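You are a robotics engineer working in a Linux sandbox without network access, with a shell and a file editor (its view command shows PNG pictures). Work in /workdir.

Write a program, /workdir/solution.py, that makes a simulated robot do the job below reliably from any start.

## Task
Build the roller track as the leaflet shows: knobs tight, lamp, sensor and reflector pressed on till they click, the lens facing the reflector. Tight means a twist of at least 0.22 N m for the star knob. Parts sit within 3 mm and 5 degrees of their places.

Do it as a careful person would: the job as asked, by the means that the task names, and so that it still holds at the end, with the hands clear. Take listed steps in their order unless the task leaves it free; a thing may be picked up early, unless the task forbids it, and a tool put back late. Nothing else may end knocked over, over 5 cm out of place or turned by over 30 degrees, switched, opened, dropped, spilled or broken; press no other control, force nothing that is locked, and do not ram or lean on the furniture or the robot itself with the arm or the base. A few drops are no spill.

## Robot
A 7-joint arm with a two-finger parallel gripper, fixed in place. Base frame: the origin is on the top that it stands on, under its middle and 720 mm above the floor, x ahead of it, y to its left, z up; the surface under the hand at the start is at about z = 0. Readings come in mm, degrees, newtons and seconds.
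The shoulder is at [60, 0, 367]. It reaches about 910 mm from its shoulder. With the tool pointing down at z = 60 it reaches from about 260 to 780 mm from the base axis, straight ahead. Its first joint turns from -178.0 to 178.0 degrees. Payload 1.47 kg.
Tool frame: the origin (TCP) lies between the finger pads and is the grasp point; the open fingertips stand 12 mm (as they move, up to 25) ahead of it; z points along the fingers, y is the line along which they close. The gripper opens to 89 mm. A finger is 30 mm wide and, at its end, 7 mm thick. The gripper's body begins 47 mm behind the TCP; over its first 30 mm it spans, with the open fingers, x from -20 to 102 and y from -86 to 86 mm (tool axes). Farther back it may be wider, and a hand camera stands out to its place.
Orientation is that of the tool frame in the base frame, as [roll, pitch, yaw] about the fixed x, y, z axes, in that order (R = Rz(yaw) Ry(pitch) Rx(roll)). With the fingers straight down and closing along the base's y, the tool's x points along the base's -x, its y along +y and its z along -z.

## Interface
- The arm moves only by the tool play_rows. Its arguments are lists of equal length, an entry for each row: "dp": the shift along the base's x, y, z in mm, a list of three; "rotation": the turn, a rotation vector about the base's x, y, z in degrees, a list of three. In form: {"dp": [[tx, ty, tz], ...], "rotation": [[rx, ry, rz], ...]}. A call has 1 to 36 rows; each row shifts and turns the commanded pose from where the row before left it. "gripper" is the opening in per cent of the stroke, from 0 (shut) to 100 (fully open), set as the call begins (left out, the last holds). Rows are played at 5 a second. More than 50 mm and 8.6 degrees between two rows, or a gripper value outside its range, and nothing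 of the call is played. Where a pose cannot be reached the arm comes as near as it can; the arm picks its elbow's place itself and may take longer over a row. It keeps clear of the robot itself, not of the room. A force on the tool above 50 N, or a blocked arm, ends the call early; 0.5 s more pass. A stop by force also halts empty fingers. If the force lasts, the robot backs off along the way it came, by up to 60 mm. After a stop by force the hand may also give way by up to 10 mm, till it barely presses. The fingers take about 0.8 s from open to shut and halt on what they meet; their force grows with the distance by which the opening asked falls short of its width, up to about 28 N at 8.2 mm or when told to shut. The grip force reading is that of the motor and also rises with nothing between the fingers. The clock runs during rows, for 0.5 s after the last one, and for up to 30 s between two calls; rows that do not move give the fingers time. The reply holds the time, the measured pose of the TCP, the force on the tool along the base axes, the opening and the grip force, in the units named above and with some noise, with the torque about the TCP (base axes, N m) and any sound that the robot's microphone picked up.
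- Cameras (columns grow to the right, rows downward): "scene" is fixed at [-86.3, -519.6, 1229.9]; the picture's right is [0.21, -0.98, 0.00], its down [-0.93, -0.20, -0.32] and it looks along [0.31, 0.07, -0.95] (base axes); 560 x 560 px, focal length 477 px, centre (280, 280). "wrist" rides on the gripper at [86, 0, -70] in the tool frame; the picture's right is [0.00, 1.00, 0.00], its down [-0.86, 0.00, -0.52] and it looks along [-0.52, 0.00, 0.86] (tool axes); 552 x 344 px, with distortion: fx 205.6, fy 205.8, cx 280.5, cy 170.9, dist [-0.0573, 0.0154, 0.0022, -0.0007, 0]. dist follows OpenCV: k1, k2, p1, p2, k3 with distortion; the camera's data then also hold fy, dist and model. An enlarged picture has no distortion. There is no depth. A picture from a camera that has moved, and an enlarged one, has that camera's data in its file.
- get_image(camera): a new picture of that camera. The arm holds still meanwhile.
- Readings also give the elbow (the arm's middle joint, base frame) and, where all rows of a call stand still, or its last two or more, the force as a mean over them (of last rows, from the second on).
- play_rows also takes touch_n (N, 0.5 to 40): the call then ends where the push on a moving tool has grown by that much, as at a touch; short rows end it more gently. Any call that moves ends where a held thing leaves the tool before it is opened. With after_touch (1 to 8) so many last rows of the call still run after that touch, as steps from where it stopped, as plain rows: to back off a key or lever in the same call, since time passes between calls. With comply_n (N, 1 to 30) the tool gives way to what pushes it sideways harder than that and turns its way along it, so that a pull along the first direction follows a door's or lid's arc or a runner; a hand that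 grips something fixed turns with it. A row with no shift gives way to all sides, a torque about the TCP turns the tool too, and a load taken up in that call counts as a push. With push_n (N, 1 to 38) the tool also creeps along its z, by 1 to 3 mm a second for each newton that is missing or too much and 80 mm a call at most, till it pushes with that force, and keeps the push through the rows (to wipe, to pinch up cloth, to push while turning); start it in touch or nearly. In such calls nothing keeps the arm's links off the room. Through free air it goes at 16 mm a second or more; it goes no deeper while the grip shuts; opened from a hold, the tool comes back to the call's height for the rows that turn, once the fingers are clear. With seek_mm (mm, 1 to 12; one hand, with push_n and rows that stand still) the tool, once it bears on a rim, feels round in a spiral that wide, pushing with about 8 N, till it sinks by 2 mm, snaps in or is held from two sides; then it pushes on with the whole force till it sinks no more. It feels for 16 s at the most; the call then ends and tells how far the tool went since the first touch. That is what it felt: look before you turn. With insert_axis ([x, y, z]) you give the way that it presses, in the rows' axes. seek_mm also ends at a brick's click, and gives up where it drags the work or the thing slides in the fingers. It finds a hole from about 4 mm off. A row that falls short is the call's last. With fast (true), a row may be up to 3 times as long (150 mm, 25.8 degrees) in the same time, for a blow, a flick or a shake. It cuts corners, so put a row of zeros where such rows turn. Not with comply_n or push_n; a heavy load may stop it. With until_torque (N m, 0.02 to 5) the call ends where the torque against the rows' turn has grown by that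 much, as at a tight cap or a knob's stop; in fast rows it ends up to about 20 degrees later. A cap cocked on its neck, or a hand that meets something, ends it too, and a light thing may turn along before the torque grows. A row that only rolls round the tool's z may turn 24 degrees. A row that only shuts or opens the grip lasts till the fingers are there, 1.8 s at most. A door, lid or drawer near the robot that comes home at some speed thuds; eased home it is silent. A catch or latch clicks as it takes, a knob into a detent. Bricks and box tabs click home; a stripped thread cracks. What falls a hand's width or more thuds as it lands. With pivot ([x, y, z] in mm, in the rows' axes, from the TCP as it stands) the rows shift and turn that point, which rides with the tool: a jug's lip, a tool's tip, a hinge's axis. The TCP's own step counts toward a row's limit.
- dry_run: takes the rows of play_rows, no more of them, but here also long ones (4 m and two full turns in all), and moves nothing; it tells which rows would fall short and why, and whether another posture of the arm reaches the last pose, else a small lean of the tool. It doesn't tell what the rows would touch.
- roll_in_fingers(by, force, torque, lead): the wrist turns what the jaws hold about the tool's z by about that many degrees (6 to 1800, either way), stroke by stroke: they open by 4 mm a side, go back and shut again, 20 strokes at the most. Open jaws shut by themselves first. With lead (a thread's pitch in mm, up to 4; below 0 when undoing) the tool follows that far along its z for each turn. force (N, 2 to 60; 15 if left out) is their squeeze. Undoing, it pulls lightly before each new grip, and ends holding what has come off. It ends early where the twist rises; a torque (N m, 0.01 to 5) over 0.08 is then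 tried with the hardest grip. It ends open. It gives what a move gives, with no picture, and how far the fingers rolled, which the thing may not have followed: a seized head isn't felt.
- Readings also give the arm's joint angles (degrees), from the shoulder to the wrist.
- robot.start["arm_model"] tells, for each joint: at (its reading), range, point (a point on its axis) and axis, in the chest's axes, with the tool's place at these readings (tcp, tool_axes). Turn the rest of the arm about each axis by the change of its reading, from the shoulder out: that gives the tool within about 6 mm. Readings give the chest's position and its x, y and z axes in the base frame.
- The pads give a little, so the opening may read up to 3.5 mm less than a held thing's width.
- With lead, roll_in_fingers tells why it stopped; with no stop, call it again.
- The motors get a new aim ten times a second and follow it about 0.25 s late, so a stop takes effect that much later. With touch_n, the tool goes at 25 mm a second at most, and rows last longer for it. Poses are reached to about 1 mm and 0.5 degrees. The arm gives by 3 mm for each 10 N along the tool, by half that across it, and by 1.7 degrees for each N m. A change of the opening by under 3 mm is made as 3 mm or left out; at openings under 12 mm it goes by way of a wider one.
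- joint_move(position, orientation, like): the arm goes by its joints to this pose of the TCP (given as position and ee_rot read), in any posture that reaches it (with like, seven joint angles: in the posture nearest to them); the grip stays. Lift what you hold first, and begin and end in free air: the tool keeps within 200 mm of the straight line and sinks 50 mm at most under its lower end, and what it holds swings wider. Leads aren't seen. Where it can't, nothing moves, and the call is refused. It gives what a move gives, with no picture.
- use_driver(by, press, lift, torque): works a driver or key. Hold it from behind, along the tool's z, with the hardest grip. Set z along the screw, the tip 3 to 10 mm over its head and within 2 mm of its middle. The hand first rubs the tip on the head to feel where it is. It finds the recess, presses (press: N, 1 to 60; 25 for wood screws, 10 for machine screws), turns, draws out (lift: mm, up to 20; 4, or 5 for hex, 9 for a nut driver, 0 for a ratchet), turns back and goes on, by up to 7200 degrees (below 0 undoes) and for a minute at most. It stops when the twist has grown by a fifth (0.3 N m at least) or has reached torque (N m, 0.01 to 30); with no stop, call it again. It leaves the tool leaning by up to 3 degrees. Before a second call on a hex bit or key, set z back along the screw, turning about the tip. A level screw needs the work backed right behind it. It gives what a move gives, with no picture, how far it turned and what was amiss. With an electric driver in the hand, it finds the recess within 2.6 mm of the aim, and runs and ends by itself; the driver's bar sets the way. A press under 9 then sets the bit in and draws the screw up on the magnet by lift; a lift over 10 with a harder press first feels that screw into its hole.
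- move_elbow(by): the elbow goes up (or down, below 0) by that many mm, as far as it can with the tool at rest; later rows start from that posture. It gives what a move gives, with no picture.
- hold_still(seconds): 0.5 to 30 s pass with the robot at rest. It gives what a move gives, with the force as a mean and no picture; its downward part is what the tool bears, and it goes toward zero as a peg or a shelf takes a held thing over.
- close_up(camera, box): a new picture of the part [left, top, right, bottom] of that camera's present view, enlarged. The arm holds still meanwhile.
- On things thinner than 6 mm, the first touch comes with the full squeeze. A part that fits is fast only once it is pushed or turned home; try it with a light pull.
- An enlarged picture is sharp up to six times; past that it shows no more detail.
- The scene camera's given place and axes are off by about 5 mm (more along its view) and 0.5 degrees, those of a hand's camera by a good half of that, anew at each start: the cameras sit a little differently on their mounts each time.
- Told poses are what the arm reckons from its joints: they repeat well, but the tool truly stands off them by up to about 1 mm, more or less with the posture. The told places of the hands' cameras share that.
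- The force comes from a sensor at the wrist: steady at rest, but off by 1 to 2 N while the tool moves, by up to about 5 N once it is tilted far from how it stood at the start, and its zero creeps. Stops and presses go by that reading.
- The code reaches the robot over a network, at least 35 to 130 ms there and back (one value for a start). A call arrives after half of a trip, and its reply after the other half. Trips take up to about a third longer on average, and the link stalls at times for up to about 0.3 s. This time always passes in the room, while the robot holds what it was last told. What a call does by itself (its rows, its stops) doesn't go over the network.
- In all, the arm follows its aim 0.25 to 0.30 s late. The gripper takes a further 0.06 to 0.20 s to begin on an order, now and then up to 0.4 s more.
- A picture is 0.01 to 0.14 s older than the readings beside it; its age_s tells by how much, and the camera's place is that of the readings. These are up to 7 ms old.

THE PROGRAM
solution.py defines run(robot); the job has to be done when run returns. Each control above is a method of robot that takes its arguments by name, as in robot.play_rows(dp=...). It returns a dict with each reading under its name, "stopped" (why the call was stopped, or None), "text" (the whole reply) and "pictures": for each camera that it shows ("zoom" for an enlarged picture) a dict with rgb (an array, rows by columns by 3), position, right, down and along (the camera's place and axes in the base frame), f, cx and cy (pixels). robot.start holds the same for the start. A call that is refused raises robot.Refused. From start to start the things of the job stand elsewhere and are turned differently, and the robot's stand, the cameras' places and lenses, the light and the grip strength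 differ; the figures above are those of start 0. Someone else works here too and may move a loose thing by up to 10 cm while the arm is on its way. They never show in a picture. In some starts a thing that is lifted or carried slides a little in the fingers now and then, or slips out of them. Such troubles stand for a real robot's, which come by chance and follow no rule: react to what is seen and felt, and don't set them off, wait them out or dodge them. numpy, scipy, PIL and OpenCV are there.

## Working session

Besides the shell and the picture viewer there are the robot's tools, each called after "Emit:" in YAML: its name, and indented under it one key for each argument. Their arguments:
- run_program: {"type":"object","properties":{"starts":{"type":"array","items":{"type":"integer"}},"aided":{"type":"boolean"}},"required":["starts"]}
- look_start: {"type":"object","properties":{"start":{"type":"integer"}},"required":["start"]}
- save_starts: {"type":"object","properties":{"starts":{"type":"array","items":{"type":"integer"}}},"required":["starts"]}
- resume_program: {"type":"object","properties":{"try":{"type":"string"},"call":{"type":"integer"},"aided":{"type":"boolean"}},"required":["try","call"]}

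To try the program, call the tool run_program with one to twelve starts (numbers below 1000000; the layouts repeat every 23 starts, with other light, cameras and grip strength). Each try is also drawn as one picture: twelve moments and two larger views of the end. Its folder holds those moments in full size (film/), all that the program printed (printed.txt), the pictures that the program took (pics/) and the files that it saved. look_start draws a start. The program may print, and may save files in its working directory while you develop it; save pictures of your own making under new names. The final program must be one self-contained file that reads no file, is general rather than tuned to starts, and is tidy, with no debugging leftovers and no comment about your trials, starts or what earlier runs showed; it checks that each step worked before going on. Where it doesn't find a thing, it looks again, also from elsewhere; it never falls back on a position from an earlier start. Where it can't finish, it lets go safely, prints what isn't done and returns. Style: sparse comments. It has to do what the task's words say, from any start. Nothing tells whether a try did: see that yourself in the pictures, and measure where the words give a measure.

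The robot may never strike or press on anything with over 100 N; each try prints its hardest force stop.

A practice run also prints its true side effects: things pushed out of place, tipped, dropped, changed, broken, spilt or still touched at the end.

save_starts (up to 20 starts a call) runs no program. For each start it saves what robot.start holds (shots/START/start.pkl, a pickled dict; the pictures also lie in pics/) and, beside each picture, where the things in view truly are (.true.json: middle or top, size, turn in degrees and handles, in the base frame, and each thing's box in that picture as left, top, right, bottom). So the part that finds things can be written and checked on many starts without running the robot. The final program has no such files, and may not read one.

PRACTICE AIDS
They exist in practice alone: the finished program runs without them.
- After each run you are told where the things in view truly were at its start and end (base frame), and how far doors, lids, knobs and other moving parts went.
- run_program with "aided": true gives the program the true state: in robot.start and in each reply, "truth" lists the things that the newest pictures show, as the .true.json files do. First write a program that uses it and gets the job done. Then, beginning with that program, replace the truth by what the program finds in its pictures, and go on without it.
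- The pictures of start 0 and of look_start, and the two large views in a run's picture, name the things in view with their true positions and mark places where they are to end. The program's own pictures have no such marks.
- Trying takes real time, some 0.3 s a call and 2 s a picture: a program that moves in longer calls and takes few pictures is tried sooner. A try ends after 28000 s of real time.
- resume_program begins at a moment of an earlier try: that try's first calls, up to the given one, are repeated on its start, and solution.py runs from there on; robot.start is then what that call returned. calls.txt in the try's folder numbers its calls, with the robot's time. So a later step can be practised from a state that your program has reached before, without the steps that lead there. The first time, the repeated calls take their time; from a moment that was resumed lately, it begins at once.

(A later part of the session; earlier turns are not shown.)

```bash
cd /workdir && ls && wc -l src/*.py && cat build.py && cat src/a_geo.py src/b_shapes.py
```

```text
base.py
build.py
dev.py
exp1.py
exp2.py
exp3.py
exp4.py
exp5.py
fs.py
k.py
lg.py
m1.py
m2.py
m3.py
mont.py
pics
runs
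sh.py
shots
solution.py
src
start0
t1.py
t10.py
t11.py
t12.py
t13.py
t14.py
t15.py
t16.py
t17.py
t18.py
t2.py
t3.py
t4.py
t5.py
t6.py
t7.py
t8.py
t9.py
tmp
tri.py
truth.py
  185 src/a_geo.py
  131 src/b_shapes.py
  235 src/c_view.py
  233 src/d_find.py
  180 src/e_arm.py
  292 src/f_plan.py
  409 src/g_job.py
   65 src/z_dbg.py
 1730 total
import sys,glob
files=[f for f in sorted(glob.glob('/workdir/src/*.py'))]+sys.argv[1:]
open('/workdir/solution.py','w').write('\n\n'.join(open(f).read() for f in files))
"""Builds the roller track: finds the parts with the hand camera and fits them in the leaflet's order."""
import functools
import itertools

import cv2
import numpy as np
from scipy.spatial import ConvexHull
from scipy.spatial.transform import Rotation

X, Y, Z = np.eye(3)


# ---------------------------------------------------------------- geometry (mm, degrees)

def turn(axis, degrees):
    x, y, z = axis
    c, s = np.cos(np.radians(degrees)), np.sin(np.radians(degrees))
    k = 1 - c
    return np.array([[c + x * x * k, x * y * k - z * s, x * z * k + y * s],
                     [y * x * k + z * s, c + y * y * k, y * z * k - x * s],
                     [z * x * k - y * s, z * y * k + x * s, c + z * z * k]])


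def pose(p=(0, 0, 0), R=None):
    T = np.eye(4)
    T[:3, 3] = p
    if R is not None:
        T[:3, :3] = R
    return T


def flat(x, y, z=0.0, yaw=0.0):
    return pose((x, y, z), turn(Z, yaw))


def twist(v):
    return pose(v[:3], Rotation.from_rotvec(v[3:], degrees=True).as_matrix())


def rotvec(R):
    return Rotation.from_matrix(R[:3, :3]).as_rotvec(degrees=True)


def untwist(T):
    return np.r_[T[:3, 3], rotvec(T)]


def inv(T):
    return pose(-T[:3, :3].T @ T[:3, 3], T[:3, :3].T)


def put(T, points):
    return np.asarray(points, float) @ T[:3, :3].T + T[:3, 3]


def shifted(T, by):
    return pose(T[:3, 3] + by, T[:3, :3])


def norm(v):
    return np.linalg.norm(v, axis=-1)


def unit(v):
    v = np.asarray(v, float)
    return v / (norm(v)[..., None] + 1e-12)


def wrap(degrees, period=360):
    return (degrees + period / 2) % period - period / 2


def heading(v):
    return np.degrees(np.arctan2(v[1], v[0]))


def angle(a, b):
    return np.degrees(np.arccos(np.clip(unit(a) @ unit(b), -1, 1)))


def passes(body, eye, rays):
    """Which rays pass through the sphere round a body."""
    to_centre = body.centre - eye
    return (to_centre @ to_centre - body.radius ** 2) * np.einsum("ij,ij->i", rays, rays) < (rays @ to_centre) ** 2


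class Solid:
    """A convex piece of a thing, with its colour's name."""

    def __init__(self, points, tone=None, creases=True):
        hull = ConvexHull(points)
        self.tone = tone
        self.vertices = hull.points[hull.vertices]
        self.planes, face = np.unique(np.round(hull.equations, 6), axis=0, return_inverse=True)
        self.low, self.high = self.vertices.min(0), self.vertices.max(0)
        self.centre = (self.low + self.high) / 2
        self.radius = norm(self.vertices - self.centre).max()
        rows = [(*np.delete(hull.simplices[i], k), face[i], face[j])
                for i, near in enumerate(hull.neighbors) for k, j in enumerate(near)
                if j > i and face[i] != face[j]]
        a, b, left, right = np.array(rows).T
        self.ends = np.stack([hull.points[a], hull.points[b]], 1)
        self.sides = np.stack([self.planes[left], self.planes[right]], 1)
        self.sharp = (np.sum(self.sides[:, 0, :3] * self.sides[:, 1, :3], 1) < 0.85) & creases

    def entry(self, eye, rays):
        """The multiple of each ray at which it enters the solid; infinite where it misses."""
        result = np.full(len(rays), np.inf)
        near = passes(self, eye, rays)
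        if near.any():
            slope = rays[near] @ self.planes[:, :3].T
            t = -(self.planes[:, :3] @ eye + self.planes[:, 3]) / np.where(slope == 0, 1e-12, slope)
            first = np.where(slope < 0, t, -np.inf).max(1)
            last = np.where(slope >= 0, t, np.inf).min(1)
            result[near] = np.where((first < last) & (last > 0), first, np.inf)
        return result


def corners(x, y, z):
    return np.array(list(itertools.product(x, y, z)), float)


def box(x, y, z, tone=None, bevel=0.0):
    if not bevel:
        return Solid(corners(x, y, z), tone)
    full = np.array([x, y, z], float)
    inset = full + [bevel, -bevel]
    return Solid(np.vstack([corners(*np.where(np.arange(3)[:, None] == k, full, inset)) for k in range(3)]),
                 tone, creases=False)


def lathe(profile, tone=None, at=(0, 0, 0), axis=2, sides=24, creases=True):
    t = np.arange(sides) * 2 * np.pi / sides
    points = np.vstack([np.c_[r * np.cos(t), r * np.sin(t), np.full(sides, h)] for r, h in profile])
    return Solid(np.roll(points, axis + 1, 1) + at, tone, creases)


class Shape:
    """Solids, and rims of holes as (centre, radius) in faces that look up."""

    def __init__(self, solids, holes=(), contour_only=False):
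        self.solids, self.holes, self.contour_only = solids, holes, contour_only
        self.vertices = np.vstack([s.vertices for s in solids])
        self.centre = (self.vertices.min(0) + self.vertices.max(0)) / 2
        self.radius = norm(self.vertices - self.centre).max()

    def entry(self, eye, rays):
        result = np.full(len(rays), np.inf)
        near = passes(self, eye, rays)
        if near.any():
            result[near] = np.min([s.entry(eye, rays[near]) for s in self.solids], 0)
        return result

    def gap(self, points, limit):
        """About how far each point is outside the shape, up to a limit."""
        result = np.full(len(points), float(limit))
        for s in self.solids if norm(points - self.centre).min() < self.radius + limit else []:
            near = np.all((points > s.low - limit) & (points < s.high + limit), 1)
            if near.any():
                result[near] = np.minimum(result[near], (points[near] @ s.planes[:, :3].T + s.planes[:, 3]).max(1))
        return result

    def outline(self, eye, spacing):
        """Points on the edges seen from eye: place, direction, outward side, length, tone, and whether on the contour."""
        rows = []
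        for s in self.solids:
            front = s.sides[..., :3] @ eye + s.sides[..., 3] > 0
            keep = (front[:, 0] != front[:, 1]) | (front.all(1) & s.sharp)
            rows.append((s.ends[keep], s.sides[keep, :, :3].sum(1), ~front[keep].all(1), np.full(keep.sum(), s.tone, object)))
        for centre, radius in self.holes:
            t = np.arange(13) * np.pi / 6
            ring = centre + radius * 1.035 * np.c_[np.cos(t), np.sin(t), 0 * t]
            rows.append((np.stack([ring[:-1], ring[1:]], 1), np.tile(Z, (12, 1)), np.zeros(12, bool), np.full(12, None)))
        ends, out, rim, tone = (np.concatenate(c) for c in zip(*rows))
        span = ends[:, 1] - ends[:, 0]
        count = np.maximum(1, np.round(norm(span) / spacing)).astype(int)
        k = np.repeat(np.arange(len(ends)), count)
        share = (np.arange(len(k)) - np.repeat(np.cumsum(count) - count, count) + 0.5) / count[k]
        points = ends[k, 0] + span[k] * share[:, None]
        side = unit(np.cross(span[k], points - eye))
        side *= np.where(np.sum(side * out[k], 1) < 0, -1, 1)[:, None]
        rays = points + 0.15 * np.where(rim[k, None], side, unit(out[k])) - eye
        hit = self.entry(eye, rays)
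        seen = np.isinf(hit) if self.contour_only else hit > 1 - 0.6 / norm(rays)
        return tuple(a[seen] for a in (points, unit(span[k]), side, norm(span[k]) / count[k], tone[k], np.isinf(hit)))
# ---------------------------------------------------------------- the things and the hand

TOP = 52.0
SLOTS = 52.0 * (np.arange(6) - 2.5)
STUDS = [(u, v) for v in (86, -86) for u in (-90, 90)]
PEG_U, PIN_U, SOCKET_U, SIDE_V = 168.0, 200.0, -170.0, 86.0


def post(radius, low, high, at=(0, 0, 0), axis=2):
    return lathe([(radius * 1.03, low), (radius * 1.03, high)], at=at, axis=axis, sides=12)


def frame_shapes():
    """The frame as seen and as bumped into: x runs toward the end stop, y toward the lamp's side."""
    seen = [box((186, 214), (-58, 58), (22, TOP), "blue"), box((-188, -168), (-58, 58), (12, 32), "blue")]
    bulk = list(seen)
    for s in (1, -1):
        wall, flange = sorted((s * 58, s * 70.3)), sorted((s * 70.3, s * 104))
        seen += [box((-190, 214), flange, (TOP - 4, TOP), "blue"), box((-190, 214), wall, (0, TOP - 12), "blue")]
        for a, b in zip([-190, *(SLOTS + 4.7)], [*(SLOTS - 4.7), 214]):
            ridge = (a + 3 * (a > -190), b - 3 * (b < 214))
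            seen.append(Solid(np.vstack([corners((a, b), wall, (TOP - 12, TOP - 3)), corners(ridge, wall, [TOP])]), "blue"))
        peg = np.vstack([corners((-5, 5), (-5, 5), (0, 12)), corners((-3.3, 3.3), (-3.3, 3.3), [15])])
        seen += [Solid(peg + [PEG_U, s * SIDE_V, TOP]),
                 lathe([(4, 0), (4, 22), (2.2, 26)], at=(PIN_U, s * 32, TOP), sides=16)]
        bulk += [box((-190, 214), wall, (0, TOP)), box((-190, 214), flange, (TOP - 4, TOP)),
                 box((-190, 214), sorted((s * 70, s * 97)), (0, 4)),
                 post(7, 0, 15, (PEG_U, s * SIDE_V, TOP)), post(4, 0, 26, (PIN_U, s * 32, TOP))]
    seen += [lathe([(3, 0), (3, 14.5), (2, 16)], at=(u, v, TOP), sides=16) for u, v in STUDS]
    seen.append(lathe([(8, 0), (8, 9), (6, 12)], at=(SOCKET_U, SIDE_V, TOP), creases=False))
    bulk += [post(3, 0, 16, (u, v, TOP)) for u, v in STUDS] + [post(8, 0, 12, (SOCKET_U, SIDE_V, TOP))]
    return Shape(seen), Shape(bulk)


def roller_shape(tone):
    return Shape([lathe([(13, -55), (15, -53), (15, 53), (13, 55)], tone, axis=0, sides=32, creases=False),
                  lathe([(3.7, -67), (3.7, 67)], "steel", axis=0, sides=16, creases=False)])


def knob_shape():
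    solids = [lathe([(8, 0), (8, 22)], "black", creases=False)]
    for lobe in range(6):
        t = np.radians(np.linspace(-30, 30, 7) + 60 * lobe)
        r = 14.8 + 1.95 * np.cos(6 * t)
        rings = [np.c_[np.r_[0, (r - b) * np.cos(t)], np.r_[0, (r - b) * np.sin(t)], np.full(8, h)]
                 for b, h in ((0.7, 22), (0, 23), (0, 33.5), (1.1, 35))]
        solids.append(Solid(np.vstack(rings), "black", creases=False))
    return Shape(solids, contour_only=True)


def lamp_shape():
    t = np.radians(np.linspace(0, 84, 7))
    dome = [(15.6, 16.4), *zip(15.6 * np.cos(t), 37 + 15.7 * np.sin(t))]
    return Shape([lathe([(16.2, 0), (16.2, 16.4)], "black", creases=False), lathe(dome, "orange", creases=False)])


FRAME, FRAME_BULK = frame_shapes()
OPENING = Shape([box((-170, 190), (-60, 60), (0, TOP))])
ROLLER_BULK = Shape([post(15, -55, 55, axis=0), post(4, -67, 67, axis=0)])
SHAPES = {
    "steel roller": roller_shape("steel"),
    "brake roller": roller_shape("black"),
    "guide rail": Shape([box((-145, 145), (-18, 22), (0, 3), "yellow"), box((-145, 145), (-22, -18), (0, 22), "yellow")],
                        [(np.array([u, 6, 3]), 4) for u in (-90, 90)]),
    "star knob": knob_shape(),
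    "end stop": Shape([box((-49.9, 49.9), (-11.9, 11.9), (0, 45), "red")], [(np.array([u, 0, 45]), 4.85) for u in (-32, 32)]),
    "reflector": Shape([box((-11, 11), (-12.5, 12.5), (0, 17), "white"), box((-11, 11), (-12.5, 12.5), (17, 21.5), "white", 1),
                        box((-15, 15), (-4.5, 4.5), (21.5, 54), "white", 1), box((-12, 12), (3, 5.3), (26, 51), "red")]),
    "light sensor": Shape([box((-11, 11), (-11, 11), (0, 17), "green"), box((-11, 11), (-11, 11), (17, 50), "green", 1.4),
                           lathe([(7.5, 11), (7.5, 18.6), (6.5, 19.6)], "black", (0, 0, 38), 1, creases=False),
                           lathe([(4, -11), (4, -16)], "steel", (0, 0, 29), 1, 16, creases=False)]),
    "signal lamp": lamp_shape(),
}
BULKS = {
    "steel roller": ROLLER_BULK,
    "brake roller": ROLLER_BULK,
    "guide rail": SHAPES["guide rail"],
    "star knob": Shape([post(8, 0, 22), post(16.5, 22, 35)]),
    "end stop": SHAPES["end stop"],
    "reflector": Shape([box((-11, 11), (-12.5, 12.5), (0, 21.5)), box((-15, 15), (-4.5, 5.3), (21.5, 54))]),
    "light sensor": Shape([box((-11, 11), (-11, 11), (0, 50)), box((-8, 8), (-16, 21), (25, 46))]),
    "signal lamp": Shape([post(16, 0, 16), post(15.5, 16, 52)]),
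}

LEAFLET = Shape([Solid([(x, y, z) for x in (-210, 210) for y, z in ((0, 0), (135, 265), (138, 264), (4, 0))], "white")])
LEAFLET_BULK = Shape([Solid([(x, y, z) for x in (-215, 215) for y, z in ((-4, 0), (131, 268), (140, 268), (197, 0))])])
TRAY = Shape([box((-134, 134), (-95, 95), (0, 6), "wood")])
TRAY_BULK = Shape(TRAY.solids + [box((x - 5, x + 5), (y - 19, y + 19), (6, 13))
                                 for x in (-120, -36, 36, 120) for y in (-62, 0, 62)])
STAND = Shape([box((-140, 140), (-128, 224), (68, 100)), post(118, 0, 68, (0, 40, 0)), post(62, 100, 440, (60, 0, 0)),
               post(40, 100, 1200, (-105, 165, 0))])
STROKE = 89.0


def tip_depth(width):
    """How far the fingertips stand ahead of the TCP at an opening."""
    return np.sqrt(55 ** 2 - (width / 2 - 9) ** 2) - 30


def finger_solids(width, grow=0.0):
    h, tip, solids = width / 2, tip_depth(width), []
    for s in (1, -1):
        for half, outline in ((15, [(0, 0), (7, 0), (7, -17), (0, -17)]),
                              (15, [(0, -17), (11, -17), (11, -39), (0, -39)]),
                              (17, [(0, -39), (15, -39), (29, -57), (32, -70), (0, -70)]),
                              (8, [(20, -57), (30, -57), (42, -74), (42, -88), (20, -100)])):
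            solids.append(Solid([(x, s * (h + y + (grow if y else -grow)), tip + z + grow * (z > -50))
                                 for x in (-half - grow, half + grow) for y, z in outline]))
    return solids


PALM = Solid(np.vstack([corners((-23, 23), (-51, 51), [-47]), corners((-37, 37), (-50, 50), (-110, -150))]))
HAND_SOLIDS = [PALM, box((-58, -30), (-19, 19), (-122, -68)), box((70, 108), (-18, 18), (-100, -57)),
               Solid(np.vstack([corners([30], (-8, 8), (-122, -102)), corners([80], (-8, 8), (-98, -78))])),
               post(45, -250, -150)]


@functools.lru_cache(maxsize=None)
def finger_shape(width):
    return Shape(finger_solids(width, 1.2) + [PALM])


def skin(solids, spacing):
    """Points on the solids' corners and edges, and across their larger faces."""
    points = []
    for s in solids:
        pairs = [(a, b) for a, b in itertools.combinations(s.vertices, 2)
                 if np.abs(s.planes[:, :3] @ (a + b) / 2 + s.planes[:, 3]).min() < 1e-3]
        points += [np.linspace(a, b, int(norm(b - a) / spacing) + 2) for a, b in pairs]
    points = np.vstack(points)
    return points[np.unique(np.round(points / (0.6 * spacing)), axis=0, return_index=True)[1]]
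```

```bash
cd /workdir && cat src/c_view.py src/d_find.py
```

```text
# ---------------------------------------------------------------- pictures and pose fitting

def ramp(x, zero, one):
    return np.clip((x - zero) / (one - zero), 0, 1)


def grey(rg, bg):
    return ramp(bg - rg, 0.08, 0.16) * ramp(bg - rg, 0.52, 0.42) * ramp(np.abs(bg + rg), 0.22, 0.14)


# How well a colour suits each name, from its brightness and its red and blue against green, all relative to the table.
TONES = {
    "blue": lambda lum, rg, bg: ramp(bg, 0.22, 0.30) * ramp(rg, -0.16, -0.23),
    "yellow": lambda lum, rg, bg: ramp(bg, -0.26, -0.37) * ramp(rg, 0.28, 0.20) * ramp(rg, -0.12, -0.04),
    "orange": lambda lum, rg, bg: ramp(bg, -0.2, -0.33) * ramp(rg, 0.22, 0.32),
    "red": lambda lum, rg, bg: ramp(rg, 0.25, 0.42) * ramp(bg, -0.26, -0.14),
    "green": lambda lum, rg, bg: ramp(rg + bg, -0.22, -0.38) * ramp(rg, -0.14, -0.26),
    "black": lambda lum, rg, bg: np.maximum(grey(rg, bg) * ramp(lum, -0.05, -0.25),
                                            ramp(lum, -1.0, -1.3) * ramp(np.abs(rg) + np.abs(bg), 0.5, 0.35)),
    "steel": lambda lum, rg, bg: grey(rg, bg) * ramp(lum, -0.5, -0.2),
    "white": lambda lum, rg, bg: grey(rg, bg) * ramp(lum, -0.6, -0.3),
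    "wood": lambda lum, rg, bg: ramp(bg - rg, -0.11, -0.19) * ramp(bg - rg, -0.55, -0.45) * ramp(np.abs(bg + rg), 0.24, 0.17),
    "table": lambda lum, rg, bg: ramp(np.abs(bg - rg + 0.02), 0.15, 0.10) * ramp(np.abs(bg + rg), 0.14, 0.09),
}


def lookup(image, pixels):
    p = np.clip(pixels, -1, 9999).astype("f4").reshape(len(pixels), -1, 2)
    values = cv2.remap(image, p[..., 0], p[..., 1], cv2.INTER_LINEAR, borderMode=cv2.BORDER_REPLICATE)
    return values.reshape(pixels.shape[:-1] + image.shape[2:])


def log_colour(rgb):
    """Brightness and two colour differences, all as logarithms."""
    return np.log(rgb + 10) @ np.array([[1 / 3, 1, 0], [1 / 3, -1, -1], [1 / 3, 0, 1]], "f4")


class View:
    """An undistorted picture with its camera; mount is the correction to the camera's told place."""

    def __init__(self, picture, mount=None, tool=None, width=None):
        self.rgb = picture["rgb"]
        self.smooth = cv2.GaussianBlur(self.rgb.astype("f4"), (0, 0), 0.8)
        self.f = picture["f"]
        self.middle = np.array([picture["cx"], picture["cy"]]) - 0.5
        self.size = np.array(self.rgb.shape[1::-1])
        u, _, vt = np.linalg.svd(np.array([picture[k] for k in ("right", "down", "along")], float).T)
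        self.told = pose(picture["position"], u @ vt)
        self.mount = np.eye(4) if mount is None else mount
        self.tool, self.width = tool, width
        self.table = np.zeros(3)

    @property
    def T(self):
        return self.told @ self.mount

    @property
    def eye(self):
        return self.T[:3, 3]

    def project(self, points):
        c = put(inv(self.T), points)
        return self.middle + self.f * c[..., :2] / np.maximum(c[..., 2:], 1e-3)

    def rays(self, pixels):
        xy = (np.asarray(pixels, float) - self.middle) / self.f
        return np.concatenate([xy, np.ones_like(xy[..., :1])], -1) @ self.T[:3, :3].T

    def on_level(self, pixels, z):
        rays = self.rays(pixels)
        return self.eye + rays * ((z - self.eye[2]) / np.minimum(rays[..., 2:], -1e-3))

    def inside(self, pixels, margin=0):
        return np.all((pixels >= margin) & (pixels <= self.size - 1 - margin), -1)

    def shows(self, points, margin=0):
        return self.inside(self.project(points), margin) & (put(inv(self.T), points)[..., 2] > 25)

    def depth(self, rays, blockers):
        """The multiple of each ray at which it meets the hand or one of the blockers."""
        result = np.full(len(rays), np.inf)
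        hand = [] if self.tool is None else [(finger_shape(self.width), self.tool)]
        for shape, T in [*blockers, *hand]:
            result = np.minimum(result, shape.entry(put(inv(T), self.eye), rays @ T[:3, :3]))
        return result

    def hidden(self, points, blockers):
        rays = points - self.eye
        return self.depth(rays, blockers) < 1 - 1.5 / norm(rays)

    def clear_of(self, blockers):
        """A coarse picture that is 1 where neither the hand nor a blocker shows."""
        grid = np.dstack(np.meshgrid(*[np.arange(0, n + 5, 6) for n in self.size]))
        free = np.isinf(self.depth(self.rays(grid.reshape(-1, 2)), blockers)).reshape(grid.shape[:2])
        return cv2.erode(free.astype("f4"), np.ones((2, 2)))

    def tone(self, names, pixels):
        colour = np.moveaxis(self.sample(pixels) - self.table.astype("f4"), -1, 0)
        return np.max([TONES[name](*colour) for name in names.split()], 0)

    def sample(self, pixels):
        return log_colour(lookup(self.smooth, pixels))


class Edges:
    """For points on a shape's edges: the edges that a picture shows near them, as offsets along the normal."""

    def __init__(self, view, shape, T, reach, blockers=(), spacing=7, pick=None):
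        self.view = view
        eye = put(inv(T), view.eye)
        depth = max(norm(eye - shape.centre), 60)
        points, along, side, length, tone, contour = shape.outline(eye, spacing * depth / view.f)
        world = put(T, points)
        keep = view.shows(world, 3)
        if pick is not None:
            keep &= pick(points, tone, contour)
        keep[keep] = ~view.hidden(world[keep], blockers)
        self.count = int(keep.sum())
        if self.count < 6:
            self.count = 0
            return
        self.points, self.tone, self.contour, world = points[keep], tone[keep], contour[keep], world[keep]
        self.start = view.project(world)
        tangent = view.project(world + 0.1 * along[keep] @ T[:3, :3].T) - self.start
        self.weight = np.minimum(norm(tangent) * 10 * length[keep] / spacing, 1.5)
        tangent = unit(tangent)
        self.normal = tangent[:, ::-1] * [1, -1]
        outward = view.project(world + 0.1 * side[keep] @ T[:3, :3].T) - self.start
        self.normal *= np.where(np.sum(self.normal * outward, 1) < 0, -1, 1)[:, None]
        self.scale = view.f / put(inv(view.T), world)[:, 2]
        half = int(np.clip(reach * np.median(self.scale), 4, 70)) + 3
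        steps = np.arange(-half, half + 1.0)
        line = self.start[:, None] + steps[:, None] * self.normal[:, None]
        rgb = np.mean([lookup(view.smooth, line + k * tangent[:, None]) for k in (-2, 0, 2)], 0)
        profile = log_colour(rgb)
        change = norm(rgb[:, 2:] - rgb[:, :-2])
        before, here, after = change[:, :-2], change[:, 1:-1], change[:, 2:]
        contrast = norm((profile[:, 3:-1] - profile[:, 1:-3]) * [1, 1.5, 1.5])
        strength = contrast ** 2 / (contrast ** 2 + 0.07 ** 2) * ((here >= before) & (here > after))
        strength *= view.inside(line[:, 2:-2], 1) * self.likeness(profile)
        offset = steps[2:-2] + 0.5 * (before - after) / np.minimum(before - 2 * here + after, -1e-6)
        best = np.argsort(-strength, 1)[:, :6]
        self.strength = np.take_along_axis(strength, best, 1)
        self.offset = np.where(self.strength > 0, np.take_along_axis(offset, best, 1), 0)

    def likeness(self, profile):
        """On the contour, favours steps from the thing's own colour to another."""
        result = np.full((self.count, profile.shape[1] - 4), 0.6)
        for tone in set(self.tone[self.contour]) & set(TONES):
            rows = self.contour & (self.tone == tone)
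            own = np.pad(TONES[tone](*np.moveaxis(profile[rows] - self.view.table, -1, 0)), ((0, 0), (1, 1)), "edge")
            if tone == "steel":  # its rim mirrors the surroundings
                span = int(5 * np.median(self.scale)) + 1
                own = cv2.dilate(own, np.ones((1, span)), anchor=(span - 1, 0))
                result[rows] = 0.1 + 1.9 * own[:, :-6] * (1 - 0.9 * TONES[tone](*np.moveaxis(profile[rows, 4:] - self.view.table, -1, 0)))
                continue
            result[rows] = 0.1 + 0.9 * own[:, :-6] * (1 - 0.75 * own[:, 6:])
        return result

    def moved(self, T):
        return np.sum((self.view.project(put(T, self.points)) - self.start) * self.normal, 1)

    def pull(self, T, blur):
        """How far each point is from its likeliest edge (px), and how sure that is."""
        gap = self.offset - self.moved(T)[:, None]
        sigma = np.maximum(blur * self.scale, 0.9)
        odds = self.strength * np.exp(-0.5 * (gap / sigma[:, None]) ** 2)
        total = odds.sum(1)
        return (odds * gap).sum(1) / (total + 1e-9), total / (total + 0.15) * self.weight, sigma

    def support(self, T, within=0.5):
        gap = np.abs(self.offset - self.moved(T)[:, None])
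        near = (gap < np.maximum(within * self.scale, 1.2)[:, None]) & (self.strength > 0.12)
        return np.sum(near.any(1) * self.weight), self.weight.sum()


def refine(edges_of, pose_of, x, spread, reach, rounds=3):
    """Fits the parameters x, each held to zero by its spread; pose_of(x) gives the pose and sets any camera correction."""
    x, spread = np.array(x, float), np.array(spread, float)
    free = np.flatnonzero(spread > 0)
    blurs = np.geomspace(reach / 2, 0.25, rounds * 4).reshape(rounds, 4)
    sets, H = [], np.diag(1 / spread[free] ** 2)
    for row in blurs:
        sets = [e for e in edges_of(pose_of(x), max(2.5 * row[0], 1.5)) if e.count]
        if not sets:
            break
        for blur in row:
            T = pose_of(x)
            gap, sure, sigma = (np.concatenate(c) for c in zip(*[e.pull(T, blur) for e in sets]))
            base = np.concatenate([e.moved(T) for e in sets])
            J = np.empty((len(base), len(free)))
            for column, k in enumerate(free):
                T = pose_of(x + 0.01 * (np.arange(len(x)) == k))
                J[:, column] = (np.concatenate([e.moved(T) for e in sets]) - base) / 0.01
            weighted = J.T * (sure / sigma ** 2)
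            H = weighted @ J + np.diag(1 / spread[free] ** 2)
            x[free] += np.linalg.solve(H, weighted @ gap - x[free] / spread[free] ** 2)
    T = pose_of(x)
    found, total = np.sum([e.support(T) for e in sets] + [(0, 1e-6)], 0)
    return x, found / total, total


def fit(views, shape, T, spread, reach, blockers=(), about=None, rounds=3):
    """Refines a pose. The spreads are along and about the axes of the pose 'about' (default: level, at the shape's middle)."""
    about = pose(put(T, shape.centre)) if about is None else about
    rest = inv(about) @ T

    def pose_of(x):
        return about @ twist(x) @ rest

    def edges_of(now, within):
        return [Edges(v, shape, now, within, blockers) for v in views]

    x, quality, amount = refine(edges_of, pose_of, np.zeros(6), spread, reach, rounds)
    return pose_of(x), quality, amount


def agreement(views, shape, T, blockers=()):
    """How far the shape's visible pieces have their own colours in the pictures; small pieces count too."""
    grid = np.dstack(np.meshgrid(*[np.linspace(0, 1, 36)] * 2)).reshape(-1, 2)
    tones = np.array([s.tone for s in shape.solids], object)
    sums = {tone: np.array([0, 1e-6]) for tone in tones if tone}
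    for view in views:
        pixels = view.project(put(T, shape.vertices))
        low, high = np.clip(pixels.min(0), 0, view.size - 1), np.clip(pixels.max(0), 0, view.size - 1)
        pixels = low + grid * (high - low)
        rays = view.rays(pixels)
        depths = np.array([s.entry(put(inv(T), view.eye), rays @ T[:3, :3]) for s in shape.solids])
        seen = depths.min(0) < view.depth(rays, blockers)
        for tone in sums:
            own = seen & (tones[depths.argmin(0)] == tone)
            if own.any():
                sums[tone] += np.array([view.tone(tone, pixels[own]).sum(), own.sum()]) * np.prod(high - low)
    hits, area = np.transpose(list(sums.values()))
    return np.average(hits / area, weights=area ** 0.35)
# ---------------------------------------------------------------- finding things

class Chart:
    """A grid over the table, onto which pictures are laid as if all they show lay at one height."""

    def __init__(self, views, centre, half, cell, masks=()):
        self.views, self.cell = views, cell
        self.origin = np.array(centre[:2]) - half
        ticks = np.arange(0, 2 * half + cell / 2, cell)
        self.xy = np.dstack(np.meshgrid(ticks, ticks)) + self.origin
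        self.clear = [view.clear_of(masks) for view in views]

    def at(self, grid, points):
        return lookup(grid.astype("f4"), (points[..., :2] - self.origin) / self.cell)

    def covered(self, bodies, heights, margin):
        """The cells within a margin of the bodies at any of the heights."""
        result = np.zeros(self.xy.shape[:2], bool)
        for bulk, T in bodies:
            near = norm(self.xy - put(T, bulk.centre)[:2]) < bulk.radius + margin
            for z in heights if near.any() else []:
                result[near] |= bulk.gap(put(inv(T), np.c_[self.xy[near], np.full(near.sum(), z)]), margin + 1) < margin
        return result

    def layers(self, z):
        """For each view: the cells that it shows at a height, and their pixels."""
        points = np.dstack([self.xy, np.full(self.xy.shape[:2], z)])
        for view, clear in zip(self.views, self.clear):
            rows, columns = (np.flatnonzero(view.shows(points[::8, ::8], -40).any(k)) for k in (1, 0))
            if len(rows):
                part = np.s_[max(8 * rows[0] - 8, 0):8 * rows[-1] + 9, max(8 * columns[0] - 8, 0):8 * columns[-1] + 9]
                pixels = view.project(points[part])
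                steep = ramp(norm(points[part] - view.eye), 2.2 * (view.eye[2] - z), 1.4 * (view.eye[2] - z))
                yield view, part, pixels, view.inside(pixels) * lookup(clear, pixels / 6) * steep

    def level(self, tones, z):
        """How much of the tones each cell shows, and by how many views. The blue frame hides what is behind it."""
        amount, seen = np.zeros((2, *self.xy.shape[:2]), "f4")
        for view, part, pixels, weight in self.layers(z):
            if tones != "blue":
                weight = weight * (1 - 0.9 * view.tone("blue", pixels))
            amount[part] += weight * view.tone(tones, pixels)
            seen[part] += weight
        return amount / (seen + 0.02), seen

    def peaks(self, tones, z, inner, outer, yaws, count, allowed=True):
        """Level poses at which the inner rectangles show the tones and the outer ones don't, best first."""
        share, seen = self.level(tones, z)
        known = np.minimum(seen, 1)
        reach = int(norm(np.abs(np.reshape(inner + outer, (-1, 2, 2))).max(2)).max() / self.cell) + 1
        offsets = np.dstack(np.meshgrid(*[np.arange(-reach, reach + 1) * self.cell] * 2))
        best, best_yaw = np.zeros((2, *share.shape))
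        for yaw in yaws:
            x, y = np.moveaxis(offsets @ turn(Z, yaw)[:2, :2], 2, 0)
            means = []
            for rectangles, doubt in ((inner, 0), (outer, 0.5)):
                kernel = np.any([(x >= a) & (x <= b) & (y >= c) & (y <= d) for a, b, c, d in rectangles], 0).astype("f4")
                total, weight = (cv2.filter2D(m, -1, kernel / kernel.sum(), borderType=cv2.BORDER_CONSTANT)
                                 for m in (share * known, known))
                means.append((total + doubt * 0.3 * (1 - weight)) / (weight + 0.3 * (1 - weight)))
            better = (means[0] - means[1] > best) & allowed
            best[better], best_yaw[better] = (means[0] - means[1])[better], yaw
        found = []
        while len(found) < count and best.max() > 0.25:
            k = np.unravel_index(best.argmax(), best.shape)
            found.append((best[k], flat(*self.xy[k], 0, best_yaw[k])))
            local = (self.xy - self.xy[k]) @ turn(Z, best_yaw[k])[:2, :2]
            best[np.all(np.abs(local) < np.abs(inner).max(0)[1::2] * 1.5 + 6, 2)] = 0
        return found


def blob(length, width, gap=8, band=12):
    """A rectangle and a band round it."""
    a, b = length / 2, width / 2
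    c, d = a + gap, b + gap
    return [(-a, a, -b, b)], [(-c, c, d, d + band), (-c, c, -d - band, -d), (c, c + band, -d, d), (-c - band, -c, -d, d)]


class Kind:
    """How a kind of part is found: its tones at a height, its size from above, and the turns to try on a find."""

    def __init__(self, count, tones, height, size, turns, rest=0):
        self.count, self.tones, self.height, self.size, self.turns, self.rest = count, tones, height, size, turns, rest


KINDS = {
    "guide rail": Kind(2, "yellow", 6, (284, 40), (0, 180)),
    "end stop": Kind(1, "red", 25, (96, 22), (0,)),
    "steel roller": Kind(5, "steel", 19, (108, 24), (0,), 18),
    "brake roller": Kind(1, "black", 19, (106, 26), (0,), 18),
    "signal lamp": Kind(1, "orange", 32, (24, 24), (0,)),
    "light sensor": Kind(1, "green", 28, (20, 20), range(0, 360, 45)),
    "reflector": Kind(1, "white red", 22, (20, 20), range(0, 360, 45)),
    "star knob": Kind(4, "black", 28, (26, 26), (0, 30)),
}


class Thing:
    def __init__(self, kind, T, score=1.0):
        self.kind, self.T, self.score = kind, T, score
        self.shape, self.bulk = SHAPES[kind], BULKS[kind]
        self.fitted = False
        self.failed = []

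    @property
    def centre(self):
        return put(self.T, self.shape.centre)


def shown(view, shape, T, blockers):
    """The share of a shape that a view shows."""
    points = put(T, shape.centre + 0.7 * (shape.vertices[::max(1, len(shape.vertices) // 24)] - shape.centre))
    within = points[view.shows(points, 8)]
    return (~view.hidden(within, blockers)).sum() / len(points) if len(within) else 0


def nearest_views(views, shape, T, blockers, count=4):
    """The views that show the most of a shape."""
    shares = [shown(view, shape, T, blockers) for view in views]
    worth = [share ** 2 * view.f / norm(view.eye - put(T, shape.centre)) * (share > 0.25) for view, share in zip(views, shares)]
    return [views[k] for k in np.argsort(worth)[::-1][:count] if worth[k] > 0]


def match(views, kind, guesses, blockers, reach=12):
    """The best fit of a part from the guessed poses. It takes two views to tell how high a roller lies."""
    shape = SHAPES[kind]
    views = nearest_views(views, shape, guesses[0], blockers)
    raised = "roller" in kind and len(views) > 1
    spread = [reach, reach, 4 * raised, 0, 10 * raised, 20 * (kind != "signal lamp")]
    best = Thing(kind, guesses[0], 0.0)
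    for T in guesses if views else []:
        T, quality, _ = fit(views, shape, T, spread, reach, blockers, flat(*put(T, shape.centre), heading(T[:3, 0])))
        score = quality * np.sqrt(agreement(views, shape, T, blockers))
        if score > best.score:
            best = Thing(kind, T, score)
    return best


def find_parts(chart, ground, kind, count, blockers):
    """Up to count parts of a kind, clear of the blockers."""
    spec, found = KINDS[kind], []
    yaws = range(0, 180, 4 if spec.size[0] > 200 else 9) if spec.size[0] > spec.size[1] else [0]
    allowed = ground.holds(chart.xy) & ~chart.covered(blockers, [spec.height], 8)
    for contrast, T in chart.peaks(spec.tones, spec.height, *blob(*spec.size), yaws, count + 5, allowed):
        if sum(t.score > 0.75 * contrast for t in found) >= count:
            break
        thing = match(chart.views, kind, [T @ flat(0, 0, spec.rest, yaw) for yaw in spec.turns], blockers)
        log(f"   cand {kind} {np.round(thing.centre)} {heading(thing.T[:3, 0]):.0f} contrast {contrast:.2f} score {thing.score:.2f}")
        thing.score = np.sqrt(thing.score * contrast)
        if thing.score > 0.5 and all(norm(thing.centre - t.centre) > 20 for t in found):
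            found.append(thing)
    return sorted(found, key=lambda t: -t.score)[:count]


class Ground:
    """Where the table is, and what stands on it that the job has no name for."""

    def __init__(self, views, frame):
        self.chart = Chart(views, frame[:3, 3], 850, 5, [(STAND, np.eye(4))])
        self.unknown = self.chart.level("table", 0)[0] < 0.5
        wide = cv2.morphologyEx((~self.unknown).astype("u1"), cv2.MORPH_OPEN, np.ones((5, 5)))
        _, labels, stats, _ = cv2.connectedComponentsWithStats(wide | self.chart.covered([(FRAME_BULK, frame)], [TOP], 30))
        cells = np.argwhere(labels == 1 + stats[1:, 4].argmax())[:, ::-1]
        self.top = cv2.fillConvexPoly(np.zeros_like(wide), cv2.convexHull(cells), 1)
        self.clutter = np.zeros(wide.shape, "f4")

    def holds(self, points):
        return self.chart.at(cv2.erode(self.top, np.ones((5, 5))), points) > 0.5

    def explain(self, bodies):
        """Whatever else hides the table is taken to be the taller, the wider it is."""
        self.unknown &= ~self.chart.covered(bodies, [2, 15, 30, TOP - 2], 14)
        unknown = cv2.morphologyEx(self.unknown.astype("u1"), cv2.MORPH_OPEN, np.ones((2, 2)))
        self.clutter = unknown * (30 + 2 * self.chart.cell * cv2.distanceTransform(unknown, cv2.DIST_L2, 3))


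def table_colour(views, centre):
    """The prevailing colour round a place."""
    points = np.c_[np.dstack(np.meshgrid(*[np.arange(-280, 281, 12)] * 2)).reshape(-1, 2) + centre[:2], np.zeros(47 * 47)]
    colours = np.vstack([v.sample(v.project(points[v.shows(points)])) for v in views if v.shows(points).any()])
    colours = colours[colours[:, 1] > colours[:, 2] + 0.06]
    colour = np.median(colours, 0)
    for within in (0.1, 0.06, 0.06):
        colour = np.median(colours[norm(colours[:, 1:] - colour[1:]) < within], 0)
    return colour


def find_frame(views, centre):
    """The frame's pose, or None. Also corrects the hand camera's place, which all the views share."""
    chart = Chart(views, centre, 550, 5)
    inner = [(-200, 200, 62, 100), (-200, 200, -100, -62)]
    outer = [(-150, 150, -25, 25), (-200, 200, 125, 150), (-200, 200, -150, -125), (220, 245, -100, 100), (-245, -220, -100, 100)]
    for _, T in chart.peaks("blue", TOP - 4, inner, outer, range(0, 180, 3), 1):
        views = nearest_views(views, FRAME, T, [], 10)
        T = calibrate(views, T @ pose((-12, 0, 0)), 26, lambda points, tone, contour: contour & (np.abs(points[:, 0]) < 160))[0]
        guesses = [T @ pose((12, 0, 0)) @ flat(0, 0, 0, yaw) @ pose((-12, 0, 0)) for yaw in (0, 180)]
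        T = max((fit(views, FRAME, G, [10, 10, 0, 0, 0, 3], 14) for G in guesses), key=lambda r: r[1])[0]
        T, quality = calibrate(views, calibrate(views, T, 10)[0], 3)
        if quality > 0.5:
            return T
    return None


def calibrate(views, frame, reach, pick=None, blockers=()):
    def pose_of(x):
        views[0].mount[:] = twist(x[3:])
        return frame @ flat(x[0], x[1], 0, x[2])

    def edges_of(now, within):
        return [Edges(v, FRAME, now, within, blockers, 10, pick) for v in views]

    x, quality, _ = refine(edges_of, pose_of, np.r_[0, 0, 0, untwist(views[0].mount)], [9, 9, 2, 2, 2, 3, 0.3, 0.3, 0.3], reach)
    log("   calibrate", np.round(x, 2), round(quality, 2))
    return pose_of(x), quality


def find_fixtures(ground, frame):
    """Standing leaflets and the roller tray, as (bulk, pose)."""
    chart, found = ground.chart, []
    inner = [(-208, 208, 2, 26), (-208, -180, 0, 90), (180, 208, 0, 90)]
    outer = [(-210, 210, -36, -6), (220, 260, -10, 60), (-260, -220, -10, 60)]
    inland = cv2.erode(ground.top, np.ones((15, 15))) > 0
    for contrast, T in chart.peaks("white", 0, inner, outer, range(0, 360, 5), 2, inland):
        T, quality, _ = fit(nearest_views(chart.views, LEAFLET, T, [], 6), LEAFLET, T, [12, 12, 0, 0, 0, 4], 20, about=T)
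        log("   leaflet", np.round(T[:2, 3]), round(heading(T[:3, 0])), round(contrast, 2), round(quality, 2))
        if contrast > 0.55:
            found.append((LEAFLET_BULK, T))
    for contrast, T in chart.peaks("wood", 6, *blob(262, 184), range(0, 180, 5), 1, inland):
        T, quality, _ = fit(nearest_views(chart.views, TRAY, T, []), TRAY, T, [10, 10, 0, 0, 0, 4], 14, [(FRAME_BULK, frame)])
        log("   tray", np.round(T[:2, 3]), round(heading(T[:3, 0])), round(contrast, 2), round(quality, 2))
        if quality > 0.35:
            found.append((TRAY_BULK, T))
    return found
```

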